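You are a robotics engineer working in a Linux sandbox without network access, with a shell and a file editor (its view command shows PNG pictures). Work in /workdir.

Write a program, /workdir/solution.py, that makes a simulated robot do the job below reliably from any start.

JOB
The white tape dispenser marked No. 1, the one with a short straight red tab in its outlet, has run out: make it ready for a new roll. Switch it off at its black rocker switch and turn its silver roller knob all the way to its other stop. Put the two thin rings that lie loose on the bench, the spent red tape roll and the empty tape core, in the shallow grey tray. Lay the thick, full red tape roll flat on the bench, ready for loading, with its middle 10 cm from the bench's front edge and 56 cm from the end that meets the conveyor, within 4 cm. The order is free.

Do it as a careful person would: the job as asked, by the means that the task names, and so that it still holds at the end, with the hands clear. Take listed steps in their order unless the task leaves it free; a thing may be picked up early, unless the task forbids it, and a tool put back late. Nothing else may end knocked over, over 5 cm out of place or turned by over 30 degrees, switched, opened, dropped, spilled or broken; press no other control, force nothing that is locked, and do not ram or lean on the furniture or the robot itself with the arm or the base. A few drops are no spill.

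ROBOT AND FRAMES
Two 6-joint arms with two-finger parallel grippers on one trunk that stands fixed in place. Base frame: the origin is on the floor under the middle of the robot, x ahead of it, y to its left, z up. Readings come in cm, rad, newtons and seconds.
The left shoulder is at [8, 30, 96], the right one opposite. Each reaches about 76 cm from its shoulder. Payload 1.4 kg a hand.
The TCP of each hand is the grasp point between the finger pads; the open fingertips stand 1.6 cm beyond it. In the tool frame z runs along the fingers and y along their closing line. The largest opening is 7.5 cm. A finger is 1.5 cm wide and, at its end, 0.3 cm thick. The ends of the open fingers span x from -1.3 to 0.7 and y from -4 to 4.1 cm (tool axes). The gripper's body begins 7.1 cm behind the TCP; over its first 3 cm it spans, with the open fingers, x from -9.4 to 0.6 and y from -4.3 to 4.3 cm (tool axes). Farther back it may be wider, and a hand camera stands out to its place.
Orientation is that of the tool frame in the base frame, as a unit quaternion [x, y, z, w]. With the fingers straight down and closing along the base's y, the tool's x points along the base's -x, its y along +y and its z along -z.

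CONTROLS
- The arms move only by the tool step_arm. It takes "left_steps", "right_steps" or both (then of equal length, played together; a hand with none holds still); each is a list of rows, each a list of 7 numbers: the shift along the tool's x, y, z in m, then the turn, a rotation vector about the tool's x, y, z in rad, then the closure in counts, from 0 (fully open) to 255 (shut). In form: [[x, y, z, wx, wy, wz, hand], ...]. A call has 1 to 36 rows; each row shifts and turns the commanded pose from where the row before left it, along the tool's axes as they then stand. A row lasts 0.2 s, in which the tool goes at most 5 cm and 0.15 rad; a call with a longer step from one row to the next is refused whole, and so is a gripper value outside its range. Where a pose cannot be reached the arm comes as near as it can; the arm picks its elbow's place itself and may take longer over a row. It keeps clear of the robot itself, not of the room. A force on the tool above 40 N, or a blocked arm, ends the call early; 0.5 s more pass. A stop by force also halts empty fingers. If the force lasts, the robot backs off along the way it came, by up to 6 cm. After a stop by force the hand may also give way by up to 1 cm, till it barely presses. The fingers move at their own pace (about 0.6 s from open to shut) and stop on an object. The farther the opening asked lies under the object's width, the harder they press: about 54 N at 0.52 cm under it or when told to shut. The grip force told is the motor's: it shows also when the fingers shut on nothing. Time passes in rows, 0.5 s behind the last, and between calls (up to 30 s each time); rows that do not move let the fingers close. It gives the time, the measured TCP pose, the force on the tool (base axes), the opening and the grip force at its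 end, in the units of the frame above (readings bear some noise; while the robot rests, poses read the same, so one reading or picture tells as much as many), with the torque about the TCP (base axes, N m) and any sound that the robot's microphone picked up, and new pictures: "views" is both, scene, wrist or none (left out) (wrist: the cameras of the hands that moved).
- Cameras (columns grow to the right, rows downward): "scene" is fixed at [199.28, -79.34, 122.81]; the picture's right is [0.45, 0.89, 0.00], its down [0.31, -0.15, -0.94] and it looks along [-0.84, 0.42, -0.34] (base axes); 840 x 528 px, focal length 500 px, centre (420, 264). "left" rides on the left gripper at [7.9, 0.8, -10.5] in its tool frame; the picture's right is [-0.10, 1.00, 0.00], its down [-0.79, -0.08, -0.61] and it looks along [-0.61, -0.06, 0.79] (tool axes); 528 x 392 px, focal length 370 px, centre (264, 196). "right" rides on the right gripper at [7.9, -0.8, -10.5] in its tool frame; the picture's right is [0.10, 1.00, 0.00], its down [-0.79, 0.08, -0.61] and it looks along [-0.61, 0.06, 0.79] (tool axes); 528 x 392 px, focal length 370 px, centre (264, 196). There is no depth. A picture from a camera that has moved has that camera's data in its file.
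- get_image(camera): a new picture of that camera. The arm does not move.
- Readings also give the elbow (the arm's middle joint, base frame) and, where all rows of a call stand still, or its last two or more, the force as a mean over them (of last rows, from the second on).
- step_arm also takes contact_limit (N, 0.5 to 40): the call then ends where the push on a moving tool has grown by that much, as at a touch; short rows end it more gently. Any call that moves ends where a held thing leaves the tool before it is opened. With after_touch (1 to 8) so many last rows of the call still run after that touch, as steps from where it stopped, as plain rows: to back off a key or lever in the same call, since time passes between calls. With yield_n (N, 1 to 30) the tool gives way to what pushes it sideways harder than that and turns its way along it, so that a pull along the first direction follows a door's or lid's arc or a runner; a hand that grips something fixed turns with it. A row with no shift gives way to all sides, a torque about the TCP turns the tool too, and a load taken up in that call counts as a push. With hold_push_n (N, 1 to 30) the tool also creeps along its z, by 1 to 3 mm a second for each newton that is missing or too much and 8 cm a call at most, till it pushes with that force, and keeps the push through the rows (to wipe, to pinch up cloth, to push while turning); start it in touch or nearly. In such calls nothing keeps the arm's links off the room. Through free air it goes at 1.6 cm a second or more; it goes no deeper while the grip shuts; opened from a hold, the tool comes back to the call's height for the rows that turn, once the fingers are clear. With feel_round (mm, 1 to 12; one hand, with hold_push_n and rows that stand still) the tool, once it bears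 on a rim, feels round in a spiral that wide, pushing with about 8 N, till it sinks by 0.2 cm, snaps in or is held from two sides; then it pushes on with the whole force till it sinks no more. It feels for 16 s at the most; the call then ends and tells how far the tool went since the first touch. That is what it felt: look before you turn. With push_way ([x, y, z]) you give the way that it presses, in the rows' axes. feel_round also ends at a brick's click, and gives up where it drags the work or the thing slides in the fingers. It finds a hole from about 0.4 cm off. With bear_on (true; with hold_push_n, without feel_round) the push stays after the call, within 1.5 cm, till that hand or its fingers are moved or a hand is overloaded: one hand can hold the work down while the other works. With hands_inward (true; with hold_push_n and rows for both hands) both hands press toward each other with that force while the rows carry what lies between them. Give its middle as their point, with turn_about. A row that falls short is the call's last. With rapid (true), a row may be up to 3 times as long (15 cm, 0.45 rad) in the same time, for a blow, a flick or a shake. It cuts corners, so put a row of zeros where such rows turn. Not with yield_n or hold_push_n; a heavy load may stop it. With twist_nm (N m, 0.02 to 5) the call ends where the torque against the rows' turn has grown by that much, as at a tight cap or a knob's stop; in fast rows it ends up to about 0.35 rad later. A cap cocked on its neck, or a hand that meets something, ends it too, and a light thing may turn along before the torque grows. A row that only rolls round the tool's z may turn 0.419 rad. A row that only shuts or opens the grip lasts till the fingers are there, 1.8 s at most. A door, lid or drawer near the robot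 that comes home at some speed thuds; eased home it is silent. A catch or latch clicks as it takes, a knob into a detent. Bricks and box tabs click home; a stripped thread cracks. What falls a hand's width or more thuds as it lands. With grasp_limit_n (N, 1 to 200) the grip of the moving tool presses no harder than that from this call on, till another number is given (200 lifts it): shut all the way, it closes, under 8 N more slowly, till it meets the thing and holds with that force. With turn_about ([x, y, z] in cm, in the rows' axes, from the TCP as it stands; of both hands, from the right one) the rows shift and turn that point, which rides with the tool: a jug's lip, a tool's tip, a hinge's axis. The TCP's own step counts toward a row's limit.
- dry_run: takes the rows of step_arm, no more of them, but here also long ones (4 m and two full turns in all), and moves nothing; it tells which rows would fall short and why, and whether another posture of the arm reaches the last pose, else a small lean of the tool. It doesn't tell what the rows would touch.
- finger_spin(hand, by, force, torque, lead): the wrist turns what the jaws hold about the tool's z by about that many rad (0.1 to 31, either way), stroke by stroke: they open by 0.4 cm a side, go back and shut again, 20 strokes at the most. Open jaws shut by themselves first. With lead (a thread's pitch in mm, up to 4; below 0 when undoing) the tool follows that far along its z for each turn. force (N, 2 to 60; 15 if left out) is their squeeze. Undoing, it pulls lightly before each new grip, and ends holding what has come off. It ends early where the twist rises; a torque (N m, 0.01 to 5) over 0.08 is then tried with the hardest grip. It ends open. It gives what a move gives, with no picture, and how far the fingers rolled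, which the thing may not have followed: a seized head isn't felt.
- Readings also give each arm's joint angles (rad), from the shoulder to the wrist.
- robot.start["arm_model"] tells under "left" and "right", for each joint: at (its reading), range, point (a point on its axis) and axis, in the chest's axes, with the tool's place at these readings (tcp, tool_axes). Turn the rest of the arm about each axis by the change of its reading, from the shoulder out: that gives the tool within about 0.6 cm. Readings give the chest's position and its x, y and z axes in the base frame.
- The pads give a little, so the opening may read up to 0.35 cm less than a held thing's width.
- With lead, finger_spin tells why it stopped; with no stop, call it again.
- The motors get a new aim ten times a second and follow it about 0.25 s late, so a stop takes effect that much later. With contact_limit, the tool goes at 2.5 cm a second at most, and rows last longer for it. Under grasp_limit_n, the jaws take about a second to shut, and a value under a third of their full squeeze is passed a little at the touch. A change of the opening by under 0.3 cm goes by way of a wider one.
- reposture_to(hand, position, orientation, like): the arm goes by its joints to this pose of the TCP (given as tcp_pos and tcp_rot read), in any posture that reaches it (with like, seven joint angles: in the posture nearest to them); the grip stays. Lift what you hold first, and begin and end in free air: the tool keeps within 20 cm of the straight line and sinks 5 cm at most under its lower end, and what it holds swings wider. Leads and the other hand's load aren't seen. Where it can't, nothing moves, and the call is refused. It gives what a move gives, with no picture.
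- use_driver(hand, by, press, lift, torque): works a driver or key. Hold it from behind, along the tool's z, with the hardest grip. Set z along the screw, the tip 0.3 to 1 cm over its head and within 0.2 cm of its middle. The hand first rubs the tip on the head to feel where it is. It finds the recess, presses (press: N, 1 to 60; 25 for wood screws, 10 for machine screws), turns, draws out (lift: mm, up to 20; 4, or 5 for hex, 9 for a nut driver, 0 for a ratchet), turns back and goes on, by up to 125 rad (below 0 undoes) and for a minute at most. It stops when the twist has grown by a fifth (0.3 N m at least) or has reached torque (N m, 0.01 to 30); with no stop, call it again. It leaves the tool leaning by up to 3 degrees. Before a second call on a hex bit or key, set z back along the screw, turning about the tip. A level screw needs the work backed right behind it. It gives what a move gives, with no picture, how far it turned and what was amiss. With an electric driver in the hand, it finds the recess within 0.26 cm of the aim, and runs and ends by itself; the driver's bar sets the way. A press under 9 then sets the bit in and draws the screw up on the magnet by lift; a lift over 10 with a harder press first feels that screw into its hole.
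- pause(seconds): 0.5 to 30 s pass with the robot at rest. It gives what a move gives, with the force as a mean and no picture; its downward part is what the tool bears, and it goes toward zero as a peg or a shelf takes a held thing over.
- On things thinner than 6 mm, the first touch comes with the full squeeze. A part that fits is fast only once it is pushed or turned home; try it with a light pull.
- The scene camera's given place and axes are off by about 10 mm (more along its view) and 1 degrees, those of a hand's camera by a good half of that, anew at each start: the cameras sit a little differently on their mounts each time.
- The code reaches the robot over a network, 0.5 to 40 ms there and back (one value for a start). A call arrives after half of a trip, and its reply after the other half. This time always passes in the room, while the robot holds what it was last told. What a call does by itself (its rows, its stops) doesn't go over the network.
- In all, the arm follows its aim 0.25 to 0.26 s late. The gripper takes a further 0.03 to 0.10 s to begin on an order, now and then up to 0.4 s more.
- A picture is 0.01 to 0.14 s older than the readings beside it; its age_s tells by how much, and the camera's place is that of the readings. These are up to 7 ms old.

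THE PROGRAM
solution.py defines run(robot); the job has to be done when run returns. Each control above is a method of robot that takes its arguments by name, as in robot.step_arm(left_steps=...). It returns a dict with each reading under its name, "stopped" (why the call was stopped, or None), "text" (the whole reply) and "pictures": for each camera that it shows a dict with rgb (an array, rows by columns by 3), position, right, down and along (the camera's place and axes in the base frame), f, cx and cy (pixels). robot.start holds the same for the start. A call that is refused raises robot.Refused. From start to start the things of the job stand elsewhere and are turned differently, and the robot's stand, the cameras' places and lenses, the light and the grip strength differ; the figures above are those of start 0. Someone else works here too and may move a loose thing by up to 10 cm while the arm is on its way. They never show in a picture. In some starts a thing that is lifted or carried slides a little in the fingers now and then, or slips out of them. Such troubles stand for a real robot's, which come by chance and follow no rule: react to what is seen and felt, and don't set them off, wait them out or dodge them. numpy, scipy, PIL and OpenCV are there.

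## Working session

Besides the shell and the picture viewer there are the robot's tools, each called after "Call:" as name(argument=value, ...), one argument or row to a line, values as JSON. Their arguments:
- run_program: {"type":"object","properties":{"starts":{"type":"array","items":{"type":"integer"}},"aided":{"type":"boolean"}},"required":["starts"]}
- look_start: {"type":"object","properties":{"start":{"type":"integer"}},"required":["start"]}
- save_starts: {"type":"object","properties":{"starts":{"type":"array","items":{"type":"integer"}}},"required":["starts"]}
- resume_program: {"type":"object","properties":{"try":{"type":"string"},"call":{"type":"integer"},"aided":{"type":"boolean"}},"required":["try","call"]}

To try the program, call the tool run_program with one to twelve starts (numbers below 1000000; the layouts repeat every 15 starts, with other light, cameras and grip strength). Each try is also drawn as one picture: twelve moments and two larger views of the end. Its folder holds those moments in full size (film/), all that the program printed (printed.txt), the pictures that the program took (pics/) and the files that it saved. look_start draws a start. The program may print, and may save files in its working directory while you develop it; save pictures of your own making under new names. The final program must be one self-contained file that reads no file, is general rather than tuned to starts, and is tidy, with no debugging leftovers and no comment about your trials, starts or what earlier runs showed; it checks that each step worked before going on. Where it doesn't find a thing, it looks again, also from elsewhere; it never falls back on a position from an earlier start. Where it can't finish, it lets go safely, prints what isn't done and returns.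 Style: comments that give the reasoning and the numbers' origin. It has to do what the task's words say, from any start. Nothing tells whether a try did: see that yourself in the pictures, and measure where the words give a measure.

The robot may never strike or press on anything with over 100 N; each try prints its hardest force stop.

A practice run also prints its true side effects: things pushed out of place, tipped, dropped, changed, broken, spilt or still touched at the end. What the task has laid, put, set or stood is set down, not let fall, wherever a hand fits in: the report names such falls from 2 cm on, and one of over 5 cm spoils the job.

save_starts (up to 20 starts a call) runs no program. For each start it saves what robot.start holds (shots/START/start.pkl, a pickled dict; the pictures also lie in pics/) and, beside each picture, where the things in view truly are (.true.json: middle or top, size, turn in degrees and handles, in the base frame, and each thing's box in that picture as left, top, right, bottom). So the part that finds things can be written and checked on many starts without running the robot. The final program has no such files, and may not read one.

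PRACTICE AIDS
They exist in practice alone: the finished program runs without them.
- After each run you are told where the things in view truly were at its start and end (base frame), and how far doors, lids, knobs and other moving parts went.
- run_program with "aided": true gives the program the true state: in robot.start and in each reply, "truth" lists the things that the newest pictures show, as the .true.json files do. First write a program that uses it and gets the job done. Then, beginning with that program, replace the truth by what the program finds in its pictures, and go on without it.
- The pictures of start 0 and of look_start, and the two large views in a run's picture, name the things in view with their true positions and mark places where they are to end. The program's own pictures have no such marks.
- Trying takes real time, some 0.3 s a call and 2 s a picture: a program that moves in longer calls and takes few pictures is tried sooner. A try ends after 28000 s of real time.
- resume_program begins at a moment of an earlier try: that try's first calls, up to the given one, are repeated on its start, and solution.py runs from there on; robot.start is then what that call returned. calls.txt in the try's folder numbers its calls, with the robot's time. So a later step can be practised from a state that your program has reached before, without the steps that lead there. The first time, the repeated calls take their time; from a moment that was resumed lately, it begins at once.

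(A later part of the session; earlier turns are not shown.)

```bash
cd /workdir/dev; cat f_job.py
```

```text
# ----------------------------------------------------------------------------------------------
# The job.
# ----------------------------------------------------------------------------------------------

FROM_FRONT, FROM_END = 10.0, 56.0  # cm, where the full roll's middle is to lie
TRAY_FLOOR = 0.4                   # cm, the thickness of the tray's bottom
AREA = plan_grid((30, 90), (-75, 65))  # what the arms reach of a bench that stands before them
# Places of the TCP (cm) and the hand's lean (rad) for looking over the bench from above all that
# stands on it. The first three are always used; the others when something is missing.
LOOKOUTS = {
    "right": [(29, -31, 105, 0.35), (33, -20, 108, 0.45), (35, -34, 109, 0.49),
              (30, -46, 106, 0.4), (34, -8, 107, 0.42), (42, -28, 109, 0.55)],
    "left": [(34, 32, 102, 0.26), (40, 16, 103, 0.35), (41, 2, 102, 0.35), (48, 12, 99, 0.35),
             (48, 34, 99, 0.35), (50, -1, 96, 0.45), (34, 46, 102, 0.3), (30, 10, 102, 0.2)]}

# By this much (cm) the jaws are wider than a ring's wall as they come down on it and let it go.
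SPARE, PLAY = 2.8, 1.4
WAYS = pinches([-1, 1], PITCHES, SLANTS)

Held = collections.namedtuple("Held", "way ring")  # the pinch, and the ring as it lay


class Job:
    def __init__(self, robot):
        self.left, self.right = Arm(robot, "left"), Arm(robot, "right")
        self.arm = self.right  # the one at work
        self.troubles = Trouble, robot.Refused
        self.dispensers, self.dispenser, self.knob_way = [], None, None
        self.front_points, self.inward, self.end_point = [], None, None
        self.tray, self.rings, self.held, self.surveyed = None, [], None, False

    # -- getting about --------------------------------------------------------------------------

    def solids(self, without=None):
        solids = [solid for dispenser in self.dispensers for solid in dispenser_solids(dispenser)]
        if self.tray is not None:
            self.tray.place[2] = self.arm.bench
            solids += tray_solids(self.tray)
        return solids + [disc(self.base_of(ring), ring.frame, ring.outer) for ring in self.rings
                         if ring is not without]

    def travel(self, p, R):
        """Go round what is known to stand on the bench, to the pose or as near as is free."""
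        arm, solids = self.arm, self.solids()
        balls, backs = hand_balls(arm.width), (0, 7)
        if self.held is not None:  # a load stays over the bench
            balls, backs = np.vstack([balls, self.held.way.load(self.held.ring.outer)]), (0,)
        for rise in range(15):
            end = arm.within_reach(p + rise * UP, R)
            if clearance(end, R, balls, solids, arm.bench) > 1.0:
                break
        *over, _ = route(arm, end, R, balls, solids, arm.bench, backs)
        if over:
            arm.go(*over[0], within=0.8)
        if not arm.follow(over[1:] + [(end, R)]):
            raise Trouble(f"the {arm.side} arm was stopped on its way")

    def to_lookout(self, index):
        *p, lean = LOOKOUTS[self.arm.side][index]
        self.travel(np.array(p, float), self.arm.facing(p, lean))

    def park(self):
        p = np.array([*(self.arm.reach.foot + [22, 0]), self.arm.bench + 25])
        self.travel(p, self.arm.facing(p, 0.3))

    def wake(self):
        """Rise clear of everything, and find the camera's mount from three or more pictures."""
        arm, shots = self.arm, []
        p = np.array([*arm.p[:2], arm.bench + 23]) - 4 * level(arm.reach.heading(arm.p))
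        arm.go(arm.within_reach(p, arm.facing(p, 0.25)), arm.facing(p, 0.25))
        for index in range(len(LOOKOUTS[arm.side])):
            self.to_lookout(index)
            shots.append((arm.picture(), arm.p))
            mount = Mount(arm.side, [picture for picture, _ in shots])
            if index >= 2: print("   mount", arm.side, mount.offset, mount.match, mount.gains)  #DBG
            # The more pictures there are, the less a chance shape behind the fingers can match.
            if len(shots) >= 3 and mount.match > 0.9 - 0.05 * len(shots):
                arm.mount = mount
                return shots
        raise Trouble(f"the {arm.side} camera does not show the fingertips")

    def views(self):
        """Views from the lookouts, one after the other, for as long as they are asked for."""
        arm = self.arm
        shots = self.wake() if arm.mount is None else []
        for shot in shots:
            yield arm.view(*shot)
        for index in range(len(shots), len(LOOKOUTS[arm.side])):
            self.to_lookout(index)
            yield arm.look()

    # -- the dispenser --------------------------------------------------------------------------

    def top(self, doubt):
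        return self.arm.bench + HOUSING_HEIGHT, doubt

    def find_dispenser(self):
        """Find the dispensers, and look into their outlets for the one with the short tab."""
        arm, found, checked = self.arm, [], []
        self.dispenser = None
        for count, view in enumerate(self.views(), 1):
            seen = find_dispensers(view, AREA, self.top(1.5))
            if seen:
                arm.learn(view, seen[0])
            found = distinct(found + seen, 8)
            if count < 3:
                continue
            self.dispensers = found
            for one in sorted(found, key=lambda d: -d.place[1]):
                if all(one.distance(place) > 8 for place in checked) and self.has_short_tab(one):
                    self.dispenser = one
                    return
                checked.append(one.place)
        raise Trouble("no dispenser with a short tab is to be seen")

    def has_short_tab(self, dispenser):
        """From 21 cm before it, its panel shows between the fingers and the tape above them."""
        arm = self.arm
        for before, aside in ((21, 1.5), (24, -1)):
            self.travel(dispenser.at([-before, aside, 11]), tool_frame(dispenser.yaw, 0.4))
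            view = arm.look()
            seen = self.refit_dispenser(view, dispenser, 1.5)
            hanging = hanging_tape(view, seen) if seen.fit > 0.75 else None
            print("   tab", seen.state, seen.fit, hanging)  #DBG
            if hanging is not None:
                dispenser.place[:] = seen.place
                self.note_front_edge(view, seen.tilt)
                return hanging < 0.25
        return False

    def refit_dispenser(self, view, last, doubt):
        return fit_again(lambda guess: fit_dispenser(view, guess, self.top(doubt), reaches=WIDE),
                         last)

    def sight_dispenser(self):
        arm, old = self.arm, self.dispenser
        view = arm.look()
        seen = self.refit_dispenser(view, old, 0.6)
        print("   disp", seen.state, round(seen.fit, 2), round(seen.seen, 2), "tip", seen.local(arm.tip), state())  #DBG
        if seen.fit < 0.7 or seen.distance(old.place) > 3:
            self.dispenser = None
            raise Trouble("the dispenser is not where it was")
        arm.learn(view, seen)
        self.dispensers = [seen if d is old else d for d in self.dispensers]
        self.dispenser = seen
        return view

    def lean_for(self, local, swings=(0.0,)):
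        """The fingers stand upright at a lean of 26 degrees; more is taken for reach."""
        arm, point = self.arm, self.dispenser.at(local)
        for lean in np.radians([26, 29, 32, 35, 38, 41]):
            frames = [arm.facing(point, lean, swing) for swing in swings]
            if all(arm.room(point + 2.5 * UP - R @ TIP, R) > 1.2 for R in frames):
                return lean
        raise Trouble("the dispenser is out of reach")

    def tips_to(self, local, R, **options):
        p = self.dispenser.at(local) - R @ TIP
        self.arm.go(self.arm.within_reach(p, R), R, **options)

    def hover_over(self, local, R):
        """Bring the tips 5 cm over this point of the dispenser's top, and look."""
        self.travel(self.dispenser.at(local + 5 * UP) - R @ TIP, R)
        return self.sight_dispenser()

    def switch_off(self):
        """Press the rocker's "O" end, the far one, with the shut fingertips."""
        arm = self.arm
        if self.dispenser is None:
            self.find_dispenser()
        # The "O" half runs from 0 to 1.05 cm behind the rocker's axis; the next key begins at 1.85.
        spot = np.array([0.6, 0.0, 0.0])
        R = arm.facing(self.dispenser.place, self.lean_for(spot))
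        self.hover_over(spot + [-2, 0, 3], R)
        arm.bench = self.dispenser.place[2] - HOUSING_HEIGHT
        arm.jaws(0)
        # The rocker takes about 7 N, and the arm gives 1 cm for 9 N.
        for beyond in (1.3, 1.7, None):
            if self.read_rocker(R):
                return arm.jaws(OPEN)
            if beyond is None:
                raise Trouble("the rocker does not go over")
            # Coming down in stages takes up the joints' lag before the aim counts.
            for height in (3.2, 2.0, 1.5, 1.5, 1.5, 1.5):
                self.tips_to(spot + height * UP, R, step=1.0)
                self.sight_dispenser()
                miss = self.dispenser.local(arm.tip) - spot
                if height < 2.1 and abs(miss[0]) < 0.2 and abs(miss[1]) < 0.35:
                    break
            else:
                raise Trouble("the fingertips do not settle over the rocker")
            # An arm that gives way upward also stretches, by a fifth as much; the aim undoes that.
            aim = spot + ROCKER - beyond * np.array([0.2, 0, 1])
            arm.feel(self.dispenser.at(aim) - R @ TIP, R, step=0.3)
            print("   pressed", self.dispenser.local(arm.tip), arm.force)  #DBG
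            arm.rise(4.5)

    def read_rocker(self, R):
        """Whether it is off. Its face can glare from one place, so there are several."""
        for spot in ((-0.8, 0, -0.5), (-2, 0, 0), (-1.5, 1.5, -0.5), (-1.5, -1.5, 1)):
            off = rocker_is_off(self.hover_over(np.array(spot), R), self.dispenser)
            if off is not None:
                return off
        raise Trouble("the rocker's marks cannot be read")

    def turn_knob(self):
        """Turn the knob in strokes about its upright axis, till it stands at its other stop."""
        arm, axis = self.arm, KNOB * [1, 1, 0]
        if self.dispenser is None:
            self.find_dispenser()
        longest = np.radians(64)  # the leaning wrist swings 32 degrees to either side
        lean = self.lean_for(axis, (-longest / 2, longest / 2))
        arm.jaws(4.5)  # 1.3 cm to spare at either side of the knob
        overrun = False
        for _ in range(7):
            pointer = self.read_knob(lean)
            if self.knob_way is None:
                self.knob_way = -np.sign(pointer)
            left = KNOB_STOP - self.knob_way * pointer
            print("   knob", np.degrees(pointer), state())  #DBG
            if overrun and left < np.radians(12):  # the pointer is read to some 8 degrees
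                return arm.jaws(OPEN)
            # The last stroke goes on for 30 degrees, with the light grip slipping at the stop.
            stroke = min(max(left, 0) + np.radians(30), longest)
            overrun = stroke < longest
            R = arm.facing(self.dispenser.at(axis), lean, -self.knob_way * stroke / 2)
            self.hover_over(axis, R)
            self.tips_to(axis + 3.2 * UP, R, step=1.0)
            self.sight_dispenser()
            # The tips go down to just over the knob's skirt, so that the pads hold its upper half.
            arm.feel(self.dispenser.at(axis + 0.95 * UP) - R @ TIP, R)
            arm.jaws(0, grasp_limit_n=15)
            print("   gripped", self.dispenser.local(arm.tip), arm.width)  #DBG
            if 1.4 < arm.width < 2.1:  # the knob is 1.8 cm thick
                turns = about(UP, self.knob_way * np.linspace(0, stroke, 9)[1:])
                middle = np.array([*self.dispenser.at(axis)[:2], arm.tip[2]])
                arm.follow([(middle - Q @ TIP, Q) for Q in turns @ arm.R])
            else:
                overrun = False
            arm.jaws(4.5)
            arm.rise(4.5)
        raise Trouble("the knob does not come to its other stop")

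    def read_knob(self, lean):
        axis = KNOB * [1, 1, 0]
        for swing in (0.0, 0.4, -0.4):  # the silver top can glare from one side
            R = self.arm.facing(self.dispenser.at(axis), lean, swing)
            pointer = knob_pointer(self.hover_over(axis, R), self.dispenser)
            if pointer is not None and abs(pointer) < KNOB_STOP + 0.25:
                return pointer
        raise Trouble("the knob's pointer cannot be read")

    # -- the bench ------------------------------------------------------------------------------

    def note_front_edge(self, view, tilt=(0, 0)):
        edge = find_front_edge(view, tilt, self.arm.bench)
        if edge is not None:
            self.front_points.append(edge[0])
            self.inward = edge[1] if self.inward is None else self.inward
        return edge

    def front(self):
        """The front edge as a point and the inward direction.

        One view gives its direction only as well as the hand's attitude is read, so that comes
        from points that lie far apart. The median drops a view that took the wrong line.
        """
        if not self.front_points:
            raise Trouble("the bench's front edge is not to be seen")
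        points = np.array(self.front_points)
        slopes = [(a - b)[0] / (a - b)[1] for a, b in itertools.combinations(points, 2)
                  if abs((a - b)[1]) > 25]
        inward = level(-np.arctan(np.median(slopes))) if slopes else self.inward
        middle = points.mean(0)
        return middle + inward * np.median((points - middle) @ inward), inward

    def find_end(self):
        """Follow the front edge to the right till the rail shows, then measure it from close by."""
        arm = self.arm
        if arm.skew is None:
            self.find_dispenser()
        for view in self.views() if not self.front_points else ():
            if self.note_front_edge(view):
                break
        point, inward = self.front()
        along = np.cross(UP, inward)
        last = min((d.place - point) @ along for d in self.dispensers)

        def look(corner, offset, lean):
            p = corner + offset[0] * inward + offset[1] * along + offset[2] * UP
            self.travel(p, arm.facing(p, lean))
            view = arm.look()
            self.note_front_edge(view)
            end = find_bench_end(view, (corner, inward))
            return None if end is None else end - inward * ((end - point) @ inward)
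        for beyond in (20, 12, 30):
            corner = look(point + (last - beyond) * along, (-10, 9, 22), 0.21)
            for offset in ((1, 5, 9), (-2, 7, 11)) if corner is not None else ():
                close = look(corner, offset, 0.3)
                if close is not None and np.linalg.norm(close - corner) < 5:
                    self.end_point = close
                    return
< truncated lines 305-394 >
...e second.
        ease = [pinch_costs(self.arm, WAYS, spot, THIN, PLAY, tray_solids(self.tray)).min()
                for spot in spots]
        apart = np.linalg.norm(spots[:, None] - spots, axis=-1) > 2 * THIN + 0.9
        costs = np.minimum(np.where(apart, ease, np.inf).min(1), 20)
        return spots, costs - costs.min()

    def goal_target(self, _ring):
        """Of the 4 cm that the task allows, up to 2 may be spent on keeping off other things."""
        shifts = np.vstack([0 * UP, *(r * level(np.arange(8) * np.pi / 4) for r in (1, 2))])
        return self.goal() + shifts, 2.0 * np.sum(shifts ** 2, 1)

    def nearer_target(self, ring):
        """Spots on the bench before the ring, which cost what it takes to pick it up there."""
        point, inward = self.front()
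        spots = np.array([ring.place - nearer * inward + aside * np.cross(UP, inward)
                          for nearer in (4, 6, 8, 10, 12, 15) for aside in (-3, -1.5, 0, 1.5, 3)])
        spots = spots[(spots - point) @ inward > ring.outer + 2] * [1, 1, 0]
        costs = [pinch_costs(self.left, WAYS, spot + self.left.bench * UP, ring.outer, SPARE,
                             self.solids(ring)).min() for spot in spots]
        return lambda _ring: (spots + self.arm.bench * UP, np.array(costs))

    def placings(self, ways, ring, target):
        """The target's spots, and the cost of each way to set the ring down at each."""
        solids, (spots, costs) = self.solids(ring), target(ring)
        circle = level(np.linspace(0, 2 * np.pi, 36))
        outline = np.vstack([ring.outer * circle, BORE * circle]) + 1.5 * UP
        table = np.full((len(spots), len(ways.flip)), np.inf)
        for row, spot, cost in zip(table, spots, costs):
            gap = min(solid(spot + outline).min() for solid in solids)
            if gap > 0.3:
                row[:] = (pinch_costs(self.arm, ways, spot, ring.outer, PLAY, solids) + cost
                          + 2 * max(1.2 - gap, 0))
        return spots, table

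    def pickings(self, ways, ring):
        """What has failed costs more, so that the next try is another."""
        ways = ways.on(ring)
        costs = pinch_costs(self.arm, ways, self.base_of(ring), ring.outer, SPARE, self.solids(ring))
        return costs + sum(2 * np.exp(-(angle_between(ways.R, R) / 0.4) ** 2)
                           for R in self.arm.tried)

    def best_pinch(self, ring, target):
        """The pinch for which picking up and setting down together cost least, and that cost."""
        kinds = 2 * len(PITCHES)
        picking = self.pickings(WAYS, ring).reshape(kinds, -1)
        placing = self.placings(WAYS, ring, target)[1].min(0, initial=np.inf)
        costs = picking + placing.reshape(kinds, -1).min(1, keepdims=True)
        print("   pinch", self.arm.side, round(picking.ravel()[costs.argmin()], 1), round(costs.min(), 1), show(WAYS[costs.argmin()]))  #DBG
        return WAYS[costs.argmin()].on(ring), costs.min()

    def sight_ring(self, ring, way, back):
        """Bring the ring's place, and the bench's height as this hand reads it, up to date.

        Backing along the fingers keeps the ring in the picture. Where the pinch's own attitude
        leaves no room for that, the nearest one that does is taken.
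        """
        arm, ways, base = self.arm, WAYS.on(ring), self.base_of(ring)
        p = ways.tcp(base, ring.outer, ring.wall + SPARE) - back * ways.R[:, :, 2] + UP
        free = ((clearance(p, ways.R, hand_balls(arm.width), self.solids(), arm.bench) > 1.0)
                & (arm.room(p, ways.R) > 0.5))
        best = np.argmin(angle_between(ways.R, way.R) + 9 * ~free)
        self.travel(p[best], ways.R[best])
        view = arm.look()
        view.tray = self.tray
        height = base[2], 0.8 if ring.flat else 1.5
        seen = fit_again(lambda guess: fit_ring(view, ring.outer, guess, height, reaches=WIDE,
                                                spread=2.0), ring)
        print("   ring", seen.place, np.degrees(seen.lean), round(seen.fit, 2), round(seen.seen, 2), "tip", self.arm.tip, show(ways[best]), rings())  #DBG
        if seen.fit < 0.55 or seen.seen < 0.3 or seen.distance(ring.place) > 3.5:
            arm.tried.append(way.R)
            raise Trouble("a ring is not where it was")
        ring.place[:], ring.lean = seen.place, seen.lean
        if ring.flat and seen.place[2] > base[2] + 1.5:  # it lies on another ring
            ring.lean = np.zeros(2)
        if ring.flat:
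            arm.bench += seen.place[2] - base[2]

    def approach(self, ring, target):
        """Come up to the ring with two looks at it, or more if they change the pinch."""
        self.arm.jaws(ring.wall + SPARE)
        way, cost = self.best_pinch(ring, target)
        for back in (12, 7, 7, 7):
            if not np.isfinite(cost):
                break
            self.sight_ring(ring, way, back)
            way = way.on(ring)
            if back == 12 or not np.isfinite(self.pickings(way[None], ring)[0]):
                way, cost = self.best_pinch(ring, target)
            if back == 7 and angle_between(way.R, self.arm.R) < 0.5:
                break
        if not np.isfinite(cost):
            raise Trouble("there is no way to take hold of a ring and set it down")
        return way

    def pick(self, ring, target):
        """Pinch the ring's wall and lift it."""
        arm, self.surveyed = self.arm, False
        way, base = self.approach(ring, target), self.base_of(ring)
        arm.tried.append(way.R)
        p = way.tcp(base, ring.outer, ring.wall + SPARE)
        up = arm.way_up(p, way.R, way.up)
        if angle_between(arm.R, way.R) > 0.25:
            self.travel(p + LIFT * up, way.R)
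        arm.go(p + 3.2 * up, way.R, within=0.35, step=1.2)
        # A shallow hold slips, so the tips go down to the bench; a ring's top is 2 cm higher.
        if arm.lower(p, way.R, way.up, 1.2 if ring.flat else 0.6) > 1.1:
            raise Trouble("a finger came down on something")
        print("   down", arm.p - p, arm.force)  #DBG
        # Slanted fingers lift the lower tip as they close, so the hand sinks meanwhile.
        sink = p - way.tcp(base, ring.outer, ring.wall)
        arm.jaws(ring.wall + SPARE / 2)
        arm.follow([(arm.p - sink / 2, arm.R)])
        arm.closure = 255
        arm.follow([(arm.p - sink / 2, arm.R)], grasp_limit_n=200)
        arm.jaws(0)
        print("   shut", arm.p - p, arm.force, arm.width)  #DBG
        self.held = Held(way, ring)
        self.check_hold()
        self.rings.remove(ring)
        arm.rise(LIFT, within=0.8, step=1.5)
        self.check_hold()

    def holds(self):
        """The opening reads up to 0.35 cm less than the wall is thick, and 0.02 on nothing."""
        wall = self.held.ring.wall
        return max(wall - 0.6, 0.08) < self.arm.width < wall + 0.9

    def check_hold(self):
        if not self.holds():
            raise Trouble("the ring is not in the fingers")

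    def find_tray_again(self):
        """With a ring in the hand, look steeply down from over the tray's near end."""
        for back, height, lean in ((11, 14, 0.3), (12, 20, 0.25)):
            p = self.tray.place - back * level(self.arm.reach.heading(self.tray.place))
            self.travel(p + height * UP, self.arm.facing(p, lean))
            for tray in find_tray(self.arm.look(), AREA, self.floor(), self.tray, seen=0.25):
                print("   tray again", tray.state, round(tray.fit, 2), round(tray.seen, 2), rings())  #DBG
                for ring in filter(self.in_tray, self.rings):  # these have gone along with it
                    ring.place[:2] = tray.at(self.tray.local(ring.place))[:2]
                self.tray = tray
                return
        raise Trouble("the tray is not where it was")

    def carry(self, target):
        """Carry the ring over its spot; gives the TCP and the attitude that set it down."""
        held, ring = self.held
        ways = pinches([held.flip], [held.pitch], SLANTS)
        for looked_again in (False, True):
            spots, costs = self.placings(ways, ring, target)
            if not np.isfinite(costs.min()):
                raise Trouble("there is no room for the hand to set it down")
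            which, how = np.unravel_index(costs.argmin(), costs.shape)
            way = ways[how]
            print("   place", spots[which], round(costs.min(), 1), show(way))  #DBG
            p = way.tcp(spots[which], ring.outer, ring.wall)
            self.travel(p + LIFT * self.arm.way_up(p, way.R), way.R)
            self.check_hold()
            if (target != self.tray_target or looked_again
                    or tray_shows_at(self.arm.look(), self.tray)):
                return p, way.R
            self.find_tray_again()

    def set_down(self, p, R):
        """Lower the ring till it stands, and let it go."""
        arm = self.arm
        up = arm.way_up(p, R)
        arm.go(p + 6 * up, R, within=0.5, step=1.5)
        arm.feel(p + 3 * up, R)
        short = arm.lower(p, R, beyond=0.8)
        print("   low", arm.p - p, arm.force, arm.width, rings())  #DBG
        self.check_hold()
        # A ring that was pinched at a slant hangs up to 1.5 cm lower; the tray's rim is 5 cm high.
        if short > 2.3:
            raise Trouble("the ring came down on something")
        self.release()

    def release(self):
        """Open bit by bit, so that a ring held at a slant tips flat between the fingers."""
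        for _ in range(4):
            self.arm.jaws(self.arm.width + PLAY / 4)
        self.held = None
        self.arm.rise(5, step=1.0)
        self.arm.rise(5)

    def shift(self, ring, target):
        self.pick(ring, target)
        self.set_down(*self.carry(target))
        self.arm.tried.clear()

    def move_ring(self, ring, target):
        """The left hand reaches tray and goal. A ring that it gets at only with its fingers
        slanted by over 35 degrees (cost 9) is first brought nearer, by whichever hand does so
        more easily."""
        if self.pickings(WAYS, ring).min() > 9:
            nearer, costs = self.nearer_target(ring), {}
            for self.arm in (self.right, self.left):
                if self.arm.mount is not None:
                    costs[self.arm] = self.best_pinch(ring, nearer)[1]
            if min(costs, key=costs.get) is self.right and np.isfinite(costs[self.right]):
                self.park()
                self.arm = self.right
                self.attempt(lambda: self.shift(ring, nearer), 1)
                self.attempt(self.park, 2)
                self.arm = self.left
                return
            if not np.isfinite(self.best_pinch(ring, target)[1]):
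                target = nearer
        self.shift(ring, target)

    def clear_rings(self):
        """Put the thin rings in the tray, the handier first; each time a new look tells the rest."""
        for _ in range(6):
            self.survey()
            loose = [ring for ring in self.of_size(THIN) if not self.stowed(ring)]
            if not loose:
                break
            ring = min(loose, key=lambda one: self.pickings(WAYS, one).min())
            # One that has dropped into the tray's middle leaves no room, and is set aside first.
            if self.placings(WAYS, ring, self.tray_target)[1].min() > 15:
                ring, *_ = self.others_in_tray(ring) + [ring]
            self.move_ring(ring, self.tray_target)
        if sum(map(self.stowed, self.of_size(THIN))) < 2:
            raise Trouble("not both thin rings are to be seen in the tray")

    def stowed(self, ring):
        """In the tray; one that stands up over the rim is laid flat if the hand gets at it."""
        top = ring.at([0, 0, RING_HEIGHT])[2] + ring.outer * np.hypot(*ring.frame[2, :2])
        return self.in_tray(ring) and (top < self.arm.bench + TRAY_HEIGHT + 0.5
                                       or self.pickings(WAYS, ring).min() > 12)

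    def find_roll(self):
        self.survey()
        if not self.of_size(THICK):
            raise Trouble("the full roll is not to be seen")
        return self.of_size(THICK)[0]

    def lay_roll(self):
        """The spot is taken within 2 cm of the goal, and is seen to about 0.7 cm."""
        for _ in range(3):
            self.move_ring(self.find_roll(), self.goal_target)
            roll = self.find_roll()
            print("   goal", self.goal(), roll.place)  #DBG
            if roll.flat and not self.in_tray(roll) and roll.distance(self.goal()) < 2.7:
                return
        raise Trouble("the full roll does not lie at its place")

    # -- the whole ------------------------------------------------------------------------------

    def back_off(self):
        """After trouble: put what is held back where it lay, and lift the hand clear."""
        arm = self.arm
        if self.held is not None and self.holds():
            way, ring = self.held
            p = way.tcp(self.base_of(ring), ring.outer, ring.wall)
            if arm.p[2] < p[2] + LIFT - 1:
                arm.rise(p[2] + LIFT - arm.p[2], step=1.5)
            self.travel(p + LIFT * arm.way_up(p, way.R), way.R)
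            arm.lower(p, way.R, beyond=0.8)
            self.release()
        self.held, self.surveyed = None, False
        arm.jaws(min(arm.width + 1.0, OPEN))
        arm.rise(6, step=1.5)
        arm.jaws(OPEN)

    def attempt(self, step, tries):
        """Run a step, from a new look after each trouble; gives the last trouble, or None."""
        for _ in range(tries):
            try:
                print("==", step.__name__); TAG[0] = step.__name__[:4]  #DBG
                return step()
            except self.troubles as trouble:
                print("TROUBLE", trouble, rings())  #DBG
                last = trouble
            with contextlib.suppress(*self.troubles):
                self.back_off()
        return last

    def work(self, arm, steps):
        """Gives for each step the trouble that it ended with, or None."""
        self.arm = arm
        steps = steps + [(self.park, 2, f"taking the {arm.side} hand clear")]
        return {name: self.attempt(step, tries) for step, tries, name in steps}


def run(robot):
    job = Job(robot)
    stowing = "putting the thin rings in the tray"
    ends = job.work(job.right, [(job.switch_off, 3, "switching the dispenser off"),
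                                (job.turn_knob, 3, "turning the roller knob"),
                                (job.find_end, 2, "measuring the place for the full roll")])
    # The thin rings lie where the full roll is to go. A last look makes sure they are still in.
    ends.update(job.work(job.left, [(job.clear_rings, 6, stowing),
                                    (job.lay_roll, 6, "laying the full roll ready"),
                                    (job.clear_rings, 2, stowing)]))
    for name, trouble in ends.items():
        if trouble is not None:
            print(f"Not done: {name} ({trouble}).")
```

```bash
cd /workdir/dev; cat head.py a_geom.py c_arm.py d_plan.py
```

```text
"""Make tape dispenser No. 1 ready for a new roll.

The right hand finds the dispenser by its short tab, presses its rocker to "O", turns its knob to
the other stop and measures the bench's corner. The left hand then puts the two thin rings in the
tray and lays the full roll at its place. All things are found in the hand cameras' pictures, and
each step is checked by a new look; after any trouble the hand backs off and looks again.

Lengths are in cm and angles in rad, in the base frame unless it is said otherwise.
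"""
import collections
import contextlib
import copy
import itertools

import cv2
import numpy as np
from scipy import ndimage
from scipy.optimize import least_squares
from scipy.spatial.transform import Rotation

UP = np.array([0.0, 0.0, 1.0])
FINGERS_DOWN = np.diag([-1.0, 1.0, -1.0])


def turn(vector):
    return Rotation.from_rotvec(vector).as_matrix()


def turn_of(matrix):
    return Rotation.from_matrix(matrix).as_rotvec()


def about(axis, angle):
    return turn(np.multiply.outer(angle, np.asarray(axis, float)))


def angle_between(frames, frame):
    return np.arccos(np.clip((np.sum(frames * frame, axis=(-2, -1)) - 1) / 2, -1, 1))


def unit(vector):
    return vector / np.linalg.norm(vector, axis=-1, keepdims=True)


def level(angle):
    """The level direction(s) at this angle from the base's x."""
    angle = np.asarray(angle, float)
    return np.stack([np.cos(angle), np.sin(angle), np.zeros_like(angle)], -1)


def tool_frame(heading, lean, side=0.0, roll=0.0):
    """Fingers down, then leaned away from the robot, swung to the left and rolled (rad)."""
    return (about(UP, heading) @ about([0, -1, 0], lean) @ about([1, 0, 0], side)
            @ FINGERS_DOWN @ about(UP, roll))


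class Reach:
    """Closed-form posture of one arm, built from robot.start["arm_model"]."""

    def __init__(self, start, side):
        model = start["arm_model"][side]
        points = np.array(model["point"]) + start["chest position"]
        tcp = np.array(model["tcp"]) + start["chest position"]
        axes = np.array(model["tool_axes"]).T
        self.low, self.high = np.array(model["range"]).T
        self.foot = points[0, :2]
        self.shoulder = np.linalg.norm(points[1, :2] - self.foot), points[1, 2]
        upper, fore = points[3] - points[1], points[4] - points[3]
        self.upper, self.fore = np.linalg.norm(upper), np.linalg.norm(fore)
        self.straight = model["at"][3] - np.arccos(unit(upper) @ unit(fore))
        wrist = points[6] + axes[:, 2] * ((points[5] - points[6]) @ axes[:, 2])
        self.wrist = axes.T @ (wrist - tcp)
        self.link = np.linalg.norm(wrist - points[4])

    def heading(self, point):
        return np.arctan2(point[..., 1] - self.foot[1], point[..., 0] - self.foot[0])

    def angles(self, p, R):
        """The arguments of tool_frame that the joints take for this pose."""
        heading = self.heading(p + R @ self.wrist)
        out, left = level(heading), level(heading + np.pi / 2)
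        along = np.einsum("...i,...ij->...j", out, R)
        across = np.einsum("...i,...ij->...j", left, R)
        return np.stack([heading, np.arctan2(along[..., 2], -R[..., 2, 2]),
                         np.arcsin(np.clip(across[..., 2], -1, 1)),
                         np.arctan2(across[..., 0], across[..., 1])], -1)

    def room(self, p, R):
        """How far a pose lies inside the arm's limits, in cm (0.1 rad of a joint counts as 1)."""
        _, lean, side, roll = np.moveaxis(self.angles(p, R), -1, 0)
        wrist = p + R @ self.wrist
        out = (np.linalg.norm(wrist[..., :2] - self.foot, axis=-1)
               - self.link * np.sin(lean) - self.shoulder[0])
        rise = wrist[..., 2] + self.link * np.cos(lean) - self.shoulder[1]
        span = np.hypot(out, rise)
        bend = np.arccos(np.clip((span ** 2 - self.upper ** 2 - self.fore ** 2)
                                 / (2 * self.upper * self.fore), -1, 1))
        shoulder = np.pi / 2 - np.arctan2(rise, out) - np.arctan2(
            self.fore * np.sin(bend), self.upper + self.fore * np.cos(bend))
        elbow = bend + self.straight
        pitch = np.pi - lean - shoulder - elbow
        joints = np.minimum.reduce([self.high[4] - np.abs(pitch), 1.3 - np.abs(side),
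                                    self.high[6] - np.abs(roll), self.high[3] - elbow,
                                    shoulder - self.low[1]])
        return np.minimum(self.upper + self.fore - span, 10 * joints)


# ----------------------------------------------------------------------------------------------
# Moving.
# ----------------------------------------------------------------------------------------------

class Trouble(Exception):
    """A step did not work out."""


OPEN = 7.5           # cm, the largest opening
LIFT = 7.5           # cm: over the tray's wall, with room for the joints' lag
BENCH_HEIGHT = 78.0  # cm, a standard bench; the things that are fitted on it give the measure


class Arm:
    """One arm with its gripper and camera. Attitudes are true ones: read, plus the tilt seen."""

    def __init__(self, robot, side):
        self.robot, self.side = robot, side
        self.reach = Reach(robot.start, side)
        self.closure = 0
        self.mount = None
        self.skew = None  # the error of the hand's attitude; it turns round with the shoulder
        self.bench = BENCH_HEIGHT  # each hand reads heights up to 1 cm off, so each has its own
        self.tried = []  # the attitudes of pinches that have come to nothing
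        self.take(robot.start)

    def take(self, reply):
        self.p = np.array(reply[self.side + "_tcp_pos"], float)
        self.read = Rotation.from_quat(reply[self.side + "_tcp_rot"]).as_matrix()
        self.width = reply[self.side + "_width"]
        self.force = np.array(reply[self.side + "_force"], float)  #DBG
        return reply

    def tilt(self, p):
        return about(UP, self.reach.heading(p)) @ (np.zeros(3) if self.skew is None else self.skew)

    def learn(self, view, sighting):
        """Take over the tilt that the fit of a large thing has shown."""
        self.skew = (view.known + [*sighting.tilt, 0]) @ about(UP, self.reach.heading(view.tcp))

    @property
    def R(self):
        return turn(self.tilt(self.p)) @ self.read

    @property
    def tip(self):
        return self.p + self.R @ TIP

    def room(self, p, R):
        return self.reach.room(p, turn(-self.tilt(p)) @ R)

    def facing(self, p, lean, swing=0.0):
        """The attitude that leans this much away from the shoulder, with level jaws."""
        return tool_frame(self.reach.heading(np.asarray(p, float)) + swing, lean)

    def within_reach(self, p, R):
        """The place drawn toward the shoulder (or, if too near, away) till the arm reaches it."""
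        shifts = np.append(np.arange(0, -20, -0.5), np.arange(0, 10, 0.5))
        places = p + np.outer(shifts, level(self.reach.heading(p)))
        return places[np.argmax(np.minimum(self.room(places, R), 0.8))]

    def way_up(self, p, R, up=UP):
        """Straight up, but drawing in where the reach, which shrinks with height, runs short."""
        draw = np.clip(2.0 - self.room(p + LIFT * up, R), 0, 3) / LIFT
        return up - np.expand_dims(draw, -1) * level(self.reach.heading(p))

    def rise(self, height, **options):
        p = self.p + height * self.way_up(self.p, self.R)
        self.go(self.within_reach(p, self.R), **options)

    def poses(self, waypoints, step, spin):
        """Straight lines through the waypoints; the wrist's joints turn evenly on the way."""
        places, frames = [self.p], [self.read]
        for p, R in waypoints:
            a = self.reach.angles(places[-1], frames[-1])
            b = self.reach.angles(p, turn(-self.tilt(p)) @ R)
            count = max(np.linalg.norm(p - places[-1]) / step, np.abs(b - a).sum() / spin, 1)
            share = np.linspace(0, 1, int(np.ceil(count)) + 1)[1:, None]
            frames += list(tool_frame(*(a + share * (b - a)).T))
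            places += list(places[-1] + share * (p - places[-1]))
        return np.array(places), np.array(frames)

    def play(self, rows, **options):
        """Run rows of any number; tell whether they ran to their end."""
        for first in range(0, len(rows), 36):
            steps = [[*map(float, row), self.closure] for row in rows[first:first + 36]]
            reply = self.take(self.robot.step_arm(**{self.side + "_steps": steps}, **options))
            if reply["stopped"]:
                print("   stop:", reply["stopped"][:110], self.tip, self.force)  #DBG
                return False
        return True

    def follow(self, waypoints, step=3.0, **options):
        """The rows are steps from the measured pose, so the joints' sag does not add up."""
        places, frames = self.poses(waypoints, step, spin=0.14)
        rows = [[*(p1 - p0) @ R0 / 100, *turn_of(R0.T @ R1)]
                for p0, p1, R0, R1 in zip(places, places[1:], frames, frames[1:])]
        if self.reach.room(places, frames).min() < 0: print("   room", self.reach.room(places, frames).min())  #DBG
        return self.play(rows, **options)

    def go(self, p, R=None, within=None, **options):
        """Move through free air. A joint that turns back lags by up to 2 cm at the tool, which
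        is made up for till the hand is within the given distance."""
        R = self.R if R is None else R
        for _ in range(3):
            if not self.follow([(p, R)], **options):
                raise Trouble(f"the {self.side} arm was stopped on its way")
            if within is None or np.linalg.norm(self.p - p) < within:
                return

    def feel(self, p, R, step=0.5):
        """Go slowly to where there may be a touch.

        Friction swings the force reading by some 20 N, so the stop is only a safeguard. What
        keeps a touch light is the arm's give, about 1 cm for 9 N.
        """
        self.follow([(p, R)], step, contact_limit=25)

    def lower(self, p, R, up=UP, beyond=1.2):
        """Go down to a touch near this place; gives how far above it the hand stays.

        Heights are seen to about 1 cm, so the aim lies beyond it. The first go takes up the
        joints' lag.
        """
        self.feel(p + 0.8 * up, R)
        self.feel(p - beyond * up, R)
        return self.p[2] - p[2]

    def jaws(self, opening, **options):
        self.closure = int(round(255 * np.clip(1 - opening / OPEN, 0, 1)))
        self.play([np.zeros(6)], **options)

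    def picture(self):
        """A row of standing still lets the arm come to rest before the picture is taken."""
        steps = {self.side + "_steps": [[0.0] * 6 + [self.closure]]}
        return self.take(self.robot.step_arm(**steps, views="wrist"))["pictures"][self.side]

    def view(self, picture, tcp):
        known = None if self.skew is None else self.tilt(tcp)
        return View(picture, self.mount, tcp, self.width, known)

    def look(self):
        return self.view(self.picture(), self.p)


# ----------------------------------------------------------------------------------------------
# Planning. The rings are wider than the jaws open, so they are pinched by their wall, one finger
# in the bore. The things lie near the end of the arms' reach and close to each other, so the
# place on the wall and the hand's attitude are searched for.
# ----------------------------------------------------------------------------------------------

# The hand as balls (tool x, y, z, radius), from the robot's description and its pictures. A
# finger's y counts from its pad. The body's balls are rail, camera, bracket, motor and wrist.
FINGER_BALLS = np.array([(0.3, 0.15, 1.4, 0.2), (-0.3, 0.3, 0, 0.6), (-1.3, 0.6, -1.8, 0.9),
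                         (-1.5, 1.2, -3.8, 1.2), (-4, 1.2, -3.8, 1.2), (-1, 1.8, -6, 1.4),
                         (-7, 1.8, -6, 1.4)])
BODY_BALLS = np.array([(-8.4, 3.3, -8.3, 1.3), (-8.4, -3.3, -8.3, 1.3), (-0.4, 3.3, -8.3, 1.3),
                       (-0.4, -3.3, -8.3, 1.3), (8.6, 0, -11.4, 2.6), (4, 0, -12.5, 1),
                       (-4.4, 0, -12, 3.2), (-4.4, 0, -17, 3.5), (-4.4, 0, -23, 5)])


def hand_balls(opening):
    finger = FINGER_BALLS + [0, opening / 2, 0, 0]
    return np.vstack([finger, finger * [1, -1, 1, 1], BODY_BALLS])


def box(thing, low, high):
    """The distance to a box that is given in a thing's own axes."""
    middle, half = np.add(low, high) / 2, np.subtract(high, low) / 2

    def distance(points):
        beyond = np.abs(thing.local(points) - middle) - half
        return np.linalg.norm(np.maximum(beyond, 0), axis=-1) + np.minimum(beyond.max(-1), 0)
    return distance


def disc(place, frame, radius):
    def distance(points):
        local = (points - place) @ frame
        out = np.linalg.norm(local[..., :2], axis=-1) - radius
        up = np.abs(local[..., 2] - RING_HEIGHT / 2) - RING_HEIGHT / 2
        return np.hypot(np.maximum(out, 0), np.maximum(up, 0)) + np.minimum(np.maximum(out, up), 0)
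    return distance


def dispenser_solids(dispenser):
    """The housing, the knob, and the sticky tape that stands 8.5 cm out of the outlet."""
    _, back, right, left = HOUSING
    return [box(dispenser, (-3.7, right, -HOUSING_HEIGHT), (back, left, 0)),
            box(dispenser, (-0.9, 4.5, 0), (1.7, 7.1, 2.4)),
            box(dispenser, (-9.5, 4.3, -HOUSING_HEIGHT), (-3.7, 7.3, -6.5))]


def tray_solids(tray):
    (x, y), (a, b) = TRAY_RIM, TRAY_FOOT - 0.2
    return [box(tray, (*low, 0), (*high, TRAY_HEIGHT)) for low, high in
            (((a, -y), (x, y)), ((-x, -y), (-a, y)), ((-x, b), (x, y)), ((-x, -y), (x, -b)))]


def clearance(p, R, balls, solids, floor):
    """The least gap between the balls and the solids, for each pose; the tips may touch down."""
    points = p[..., None, :] + np.einsum("...ij,kj->...ki", R, balls[:, :3])
    gaps = np.where(balls[:, 2] < -3, points[..., 2] - floor, np.inf)
    for solid in solids:
        gaps = np.minimum(gaps, solid(points))
    return (gaps - balls[:, 3]).min(-1)


class Pinch:
    """A hand's attitude at a ring's wall.

    azimuth is the place on the wall. flip tells which finger is in the bore, and pitch turns the
    hand about its closing line; these two must be the same at picking and placing for the ring
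    to come down flat. slant points the fingers toward the ring's middle, which gains reach but
    tips the held ring up by as much. These four may be arrays. frame holds the ring's axes.
    """

    def __init__(self, flip, pitch, azimuth, slant, frame=np.eye(3)):
        self.flip, self.pitch, self.azimuth, self.slant = flip, pitch, azimuth, slant
        out = level(azimuth)
        closing = out * np.expand_dims(flip, -1)
        upright = np.stack([np.cross(closing, -UP), closing, 0 * closing - UP], -1)
        self.frame, self.out, self.up = frame, out @ frame.T, frame[:, 2]
        self.R = (frame @ turn(np.cross(UP, out) * np.expand_dims(slant, -1)) @ upright
                  @ about([0, -1, 0], pitch))

    def __getitem__(self, which):
        return Pinch(self.flip[which], self.pitch[which], self.azimuth[which], self.slant[which],
                     self.frame)

    def on(self, ring):
        frame = np.eye(3) if ring.flat else ring.frame
        return Pinch(self.flip, self.pitch, self.azimuth, self.slant, frame)

    def tcp(self, place, outer, opening):
        """The TCP with the ring's wall between the tips and the lower one at the ring's foot."""
        rise = np.multiply.outer(0.1 + opening / 2 * np.sin(self.slant), self.up)
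        return place + self.out * (BORE + outer) / 2 + rise - self.R @ TIP

    def load(self, outer):
        """The held ring as balls in the tool's axes."""
        flat = Pinch(self.flip, self.pitch, 0.0, 0.0)
        points = (outer - 1) * level(np.linspace(0, 2 * np.pi, 20, endpoint=False)) + UP
        return np.column_stack([(points - flat.tcp(0, outer, 0)) @ flat.R, np.full(20, 1.2)])


def pinches(flips, pitches, slants):
    grid = np.meshgrid(flips, pitches, np.radians(np.arange(0, 360, 10)), slants, indexing="ij")
    return Pinch(*(axis.ravel() for axis in grid))


# The fingers slant 30 degrees in the hand, so at that pitch they stand upright.
PITCHES = np.radians([0, 10, 20, 30, 40])
SLANTS = np.radians(np.arange(0, 50, 7))


def pose_costs(arm, p, R, up, balls, solids):
    """The cost of coming down to these poses: gaps and spare reach under 2.5 cm count."""
    costs = np.full(len(p), np.inf)
    up = arm.way_up(p, R, up)
    room = np.minimum(arm.room(p, R), arm.room(p + LIFT * up, R) + 0.5)
    ok = room > 0.7
    p, R, up = p[ok], R[ok], up[ok]
    gap = np.min([clearance(p + rise * up, R, balls, solids, arm.bench)
                  for rise in (0, 2.5, 5, LIFT)], 0)
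    roll = arm.reach.angles(p, R)[:, 3]  # counts a little, as it takes time to unwind
    costs[ok] = np.where(gap > 0.6, np.maximum(2.5 - gap, 0) ** 2
                         + 0.4 * np.maximum(2.5 - room[ok], 0) ** 2 + 0.1 * roll ** 2, np.inf)
    return costs


def pinch_costs(arm, ways, place, outer, spare, solids):
    """Upright fingers at the ring's near side cost least; spare is the jaws' play on its wall."""
    opening = outer - BORE + spare
    p = ways.tcp(place, outer, opening)
    # At a leaning ring's low side the bench keeps the outer finger from going all the way in.
    lowest = (p + ways.R @ TIP)[:, 2] - opening / 2 * np.abs(ways.R[:, 2, 1])
    return (pose_costs(arm, p, ways.R, ways.up, hand_balls(opening), solids)
            + (ways.slant / 0.25) ** 2 + (ways.pitch - 0.5) ** 2
            + np.maximum(ways.out @ level(arm.reach.heading(place)), 0)
            + (np.maximum(min(arm.bench, place[2]) - lowest, 0) / 0.3) ** 2)


def route(arm, p, R, balls, solids, floor, backs):
    """The shortest of some ways up and over that keeps 2.5 cm off, the joints' lag and a bit."""
    top = max(arm.p[2], p[2])
    routes = [[(p, R)]]
    for rise, back in itertools.product((0, 2, 4, 8, 14, 20), backs):
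        over = [(np.array([*q[:2], top + rise]) - back * level(arm.reach.heading(q)), Q)
                for q, Q in ((arm.p, arm.R), (p, R))]
        routes.append([(arm.within_reach(q, Q), Q) for q, Q in over] + [(p, R)])

    def cost(waypoints):
        places, frames = arm.poses(waypoints, 1.5, 0.1)
        gaps = clearance(places, turn(arm.tilt(places)) @ frames, balls, solids, floor)
        run = np.append(0, np.cumsum(np.linalg.norm(np.diff(places, axis=0), axis=1)))
        # Where an end lies nearer than that, the way has only to lead away from it.
        wanted = np.minimum(np.minimum(gaps[0] + 0.2 * run, gaps[-1] + 0.2 * (run[-1] - run)), 2.5)
        return (run[-1] + 30 * np.max(wanted - gaps)
                + 10 * max(-arm.reach.room(places, frames).min(), 0))
    return min(routes, key=cost)
```

```bash
cd /workdir/dev; sed -n 300,400p f_job.py
```

```text
            for offset in ((1, 5, 9), (-2, 7, 11)) if corner is not None else ():
                close = look(corner, offset, 0.3)
                if close is not None and np.linalg.norm(close - corner) < 5:
                    self.end_point = close
                    return
        raise Trouble("the bench's end at the conveyor is not to be seen")

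    def goal(self):
        if self.end_point is None:
            raise Trouble("the bench's end has not been found")
        point, inward = self.front()
        corner = self.end_point - inward * ((self.end_point - point) @ inward)
        goal = corner + FROM_FRONT * inward + FROM_END * np.cross(UP, inward)
        return np.array([*goal[:2], self.arm.bench])

    # -- the rings ------------------------------------------------------------------------------

    def floor(self):
        return self.arm.bench, 0.5

    def in_tray(self, ring):
        return np.all(np.abs(self.tray.local(ring.place)[:2]) < TRAY_RIM - BORE / 2)

    def base_of(self, ring):
        z = self.arm.bench + TRAY_FLOOR * self.in_tray(ring) if ring.flat else ring.place[2]
        return np.array([*ring.place[:2], z])

    def find_tray_in(self, views):
        """The view that shows the tray best also gives the hand's tilt in all of them."""
        trays = [(tray, view) for view in views
                 for tray in find_tray(view, AREA, self.floor(), self.tray)]
        if not trays:
            return False
        self.tray, best = max(trays, key=lambda pair: pair[0].fit * pair[0].seen)
        self.arm.learn(best, self.tray)
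        for view in views:
            view.straighten(self.arm.tilt(view.tcp))
        return True

    def square_up(self, views):
        """The front edge's direction in single views shows how far the hand's heading is off."""
        edges = [edge for edge in map(self.note_front_edge, views) if edge is not None]
        if len(edges) >= 2:
            errors = [np.cross(inward, self.front()[1])[2] for _, inward in edges]
            self.arm.skew[2] = np.clip(np.median(errors), -0.12, 0.12)
            print("   yaw", np.array(errors), self.front())  #DBG
            for view in views:
                view.straighten(self.arm.tilt(view.tcp))
            self.find_tray_in(views)

    def survey(self):
        """Find the tray, both thin rings and the full roll, unless all is as it was last seen."""
        if self.surveyed:
            return
        self.arm.jaws(OPEN)
        first, more, views = self.tray is None, self.views(), []
        for view in more:
            views.append(view)
            if len(views) >= 3 and self.find_tray_in(views):
                break
        else:
            raise Trouble("the tray is not to be seen")
        if first:
            self.square_up(views)
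        found = []
        for batch in itertools.chain([views], ([view] for view in more)):
            for finder in (find_flat_rings, find_leaning_rings):
                for view, outer in itertools.product(batch, (THIN, THICK)):
                    view.tray = self.tray
                    found += finder(view, outer, AREA, self.floor())
                self.rings = distinct(found, 3.5)  # where both sizes fit, the better counts
                self.rings = self.of_size(THIN)[:2] + self.of_size(THICK)[:1]
                print("   survey", len(batch), finder.__name__[5:9], *[f"{s.place}{np.degrees(s.lean) if not s.flat else ''}{s.fit:.2f}/{s.seen:.2f}" for s in [self.tray] + self.rings], f"{self.tray.yaw:.2f}", rings())  #DBG
                # A full roll that has dropped into the tray covers what else is in it.
                if len(self.rings) == 3 or any(map(self.in_tray, self.of_size(THICK))):
                    if first:
                        self.arm.bench = np.median([ring.place[2] for ring in self.rings])
                    self.surveyed = True
                    return

    def of_size(self, outer):
        return [ring for ring in self.rings if ring.outer == outer]

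    def others_in_tray(self, ring):
        return [other for other in self.of_size(THIN) if other is not ring and self.in_tray(other)]

    # A target gives the spots where a ring may be set down, and a cost for each.

    def tray_target(self, ring):
        x, y = TRAY_FOOT - THIN - 1.1  # 1.1 cm off the walls
        spots = self.tray.at([(a, b, 0) for a in np.linspace(-x, x, 11) for b in (-y, 0, y)])
        spots[:, 2] = self.arm.bench + TRAY_FLOOR
        if self.others_in_tray(ring):
            return spots, np.zeros(len(spots))
        # The first ring has to leave a good spot for the second.
        ease = [pinch_costs(self.arm, WAYS, spot, THIN, PLAY, tray_solids(self.tray)).min()
                for spot in spots]
        apart = np.linalg.norm(spots[:, None] - spots, axis=-1) > 2 * THIN + 0.9
        costs = np.minimum(np.where(apart, ease, np.inf).min(1), 20)
        return spots, costs - costs.min()
```

```bash
cd /workdir; ls runs/025_start101; grep -n -B12 -A8 "stop:" runs/025_start101/dbg.txt | cut -c1-260
```

```text
calls.txt
dbg.txt
film
film.png
log.pkl
pics
printed.txt
solution.py
59-   down [ 0.09 -0.11 -0.03] [-1.7  1.2  4.3]
60-   shut [ 0.4  -0.4  -0.38] [-4.   3.5  4.4] 0.29
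61-   place [65.76  8.53 79.16] 2.3 [f-1 p30 a230 s14]
62-   tray cells 0 225
63-   low [0.24 0.   0.04] [11.6 -6.8  4. ] 0.29 #141 
64-   survey 3 flat [59.84  8.58 78.2 ]1.00/0.87 [55.82  8.05 78.97]0.94/1.00 [65.49  8.14 78.53]0.94/1.00 [52.4  27.32 79.29]0.93/1.00 0.00 #154 
65-== lay_roll
66-   pinch left 0.2 0.5 [f-1 p40 a220 s0]
67-   ring [52.03 27.16 78.83] [] 0.88 0.8 tip [43.46 30.01 88.98] [f-1 p40 a220 s0] #157 
68-   pinch left 0.2 0.5 [f-1 p40 a220 s0]
69-   ring [51.84 27.   78.5 ] [] 0.83 0.82 tip [45.37 27.43 85.74] [f-1 p40 a220 s0] #159 
70-   down [ 0.1  -0.06 -0.16] [-5.9  1.1 10.8]
71:   stop: stopped in row 1 (left hand): the force on the tool passed its limit at 40 N (the readings are from after the  [48.54 23.75 78.57] [2.  0.3 0.7]
72-   shut [ 0.58  0.06 -0.05] [1.  0.3 0.1] 2.56
73-   place [53.63 -9.92 78.5 ] 0.3 [f-1 p40 a220 s0]
74-   low [ 0.45 -0.34  0.32] [-2.8  2.2  1.7] 2.56 #175 
75-   survey 3 flat [59.84  8.57 78.15]1.00/0.82 [65.77  7.92 78.39]0.95/1.00 [56.34  8.98 78.58]0.92/1.00 [ 53.55 -10.12  79.1 ]0.92/1.00 0.00 #188 
76-   goal [53.63 -9.92 78.5 ] [ 53.55 -10.12  79.1 ]
77-== clear_rings
78-== park
79-calls 190 time 297.4 real 319 cpu 53
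```

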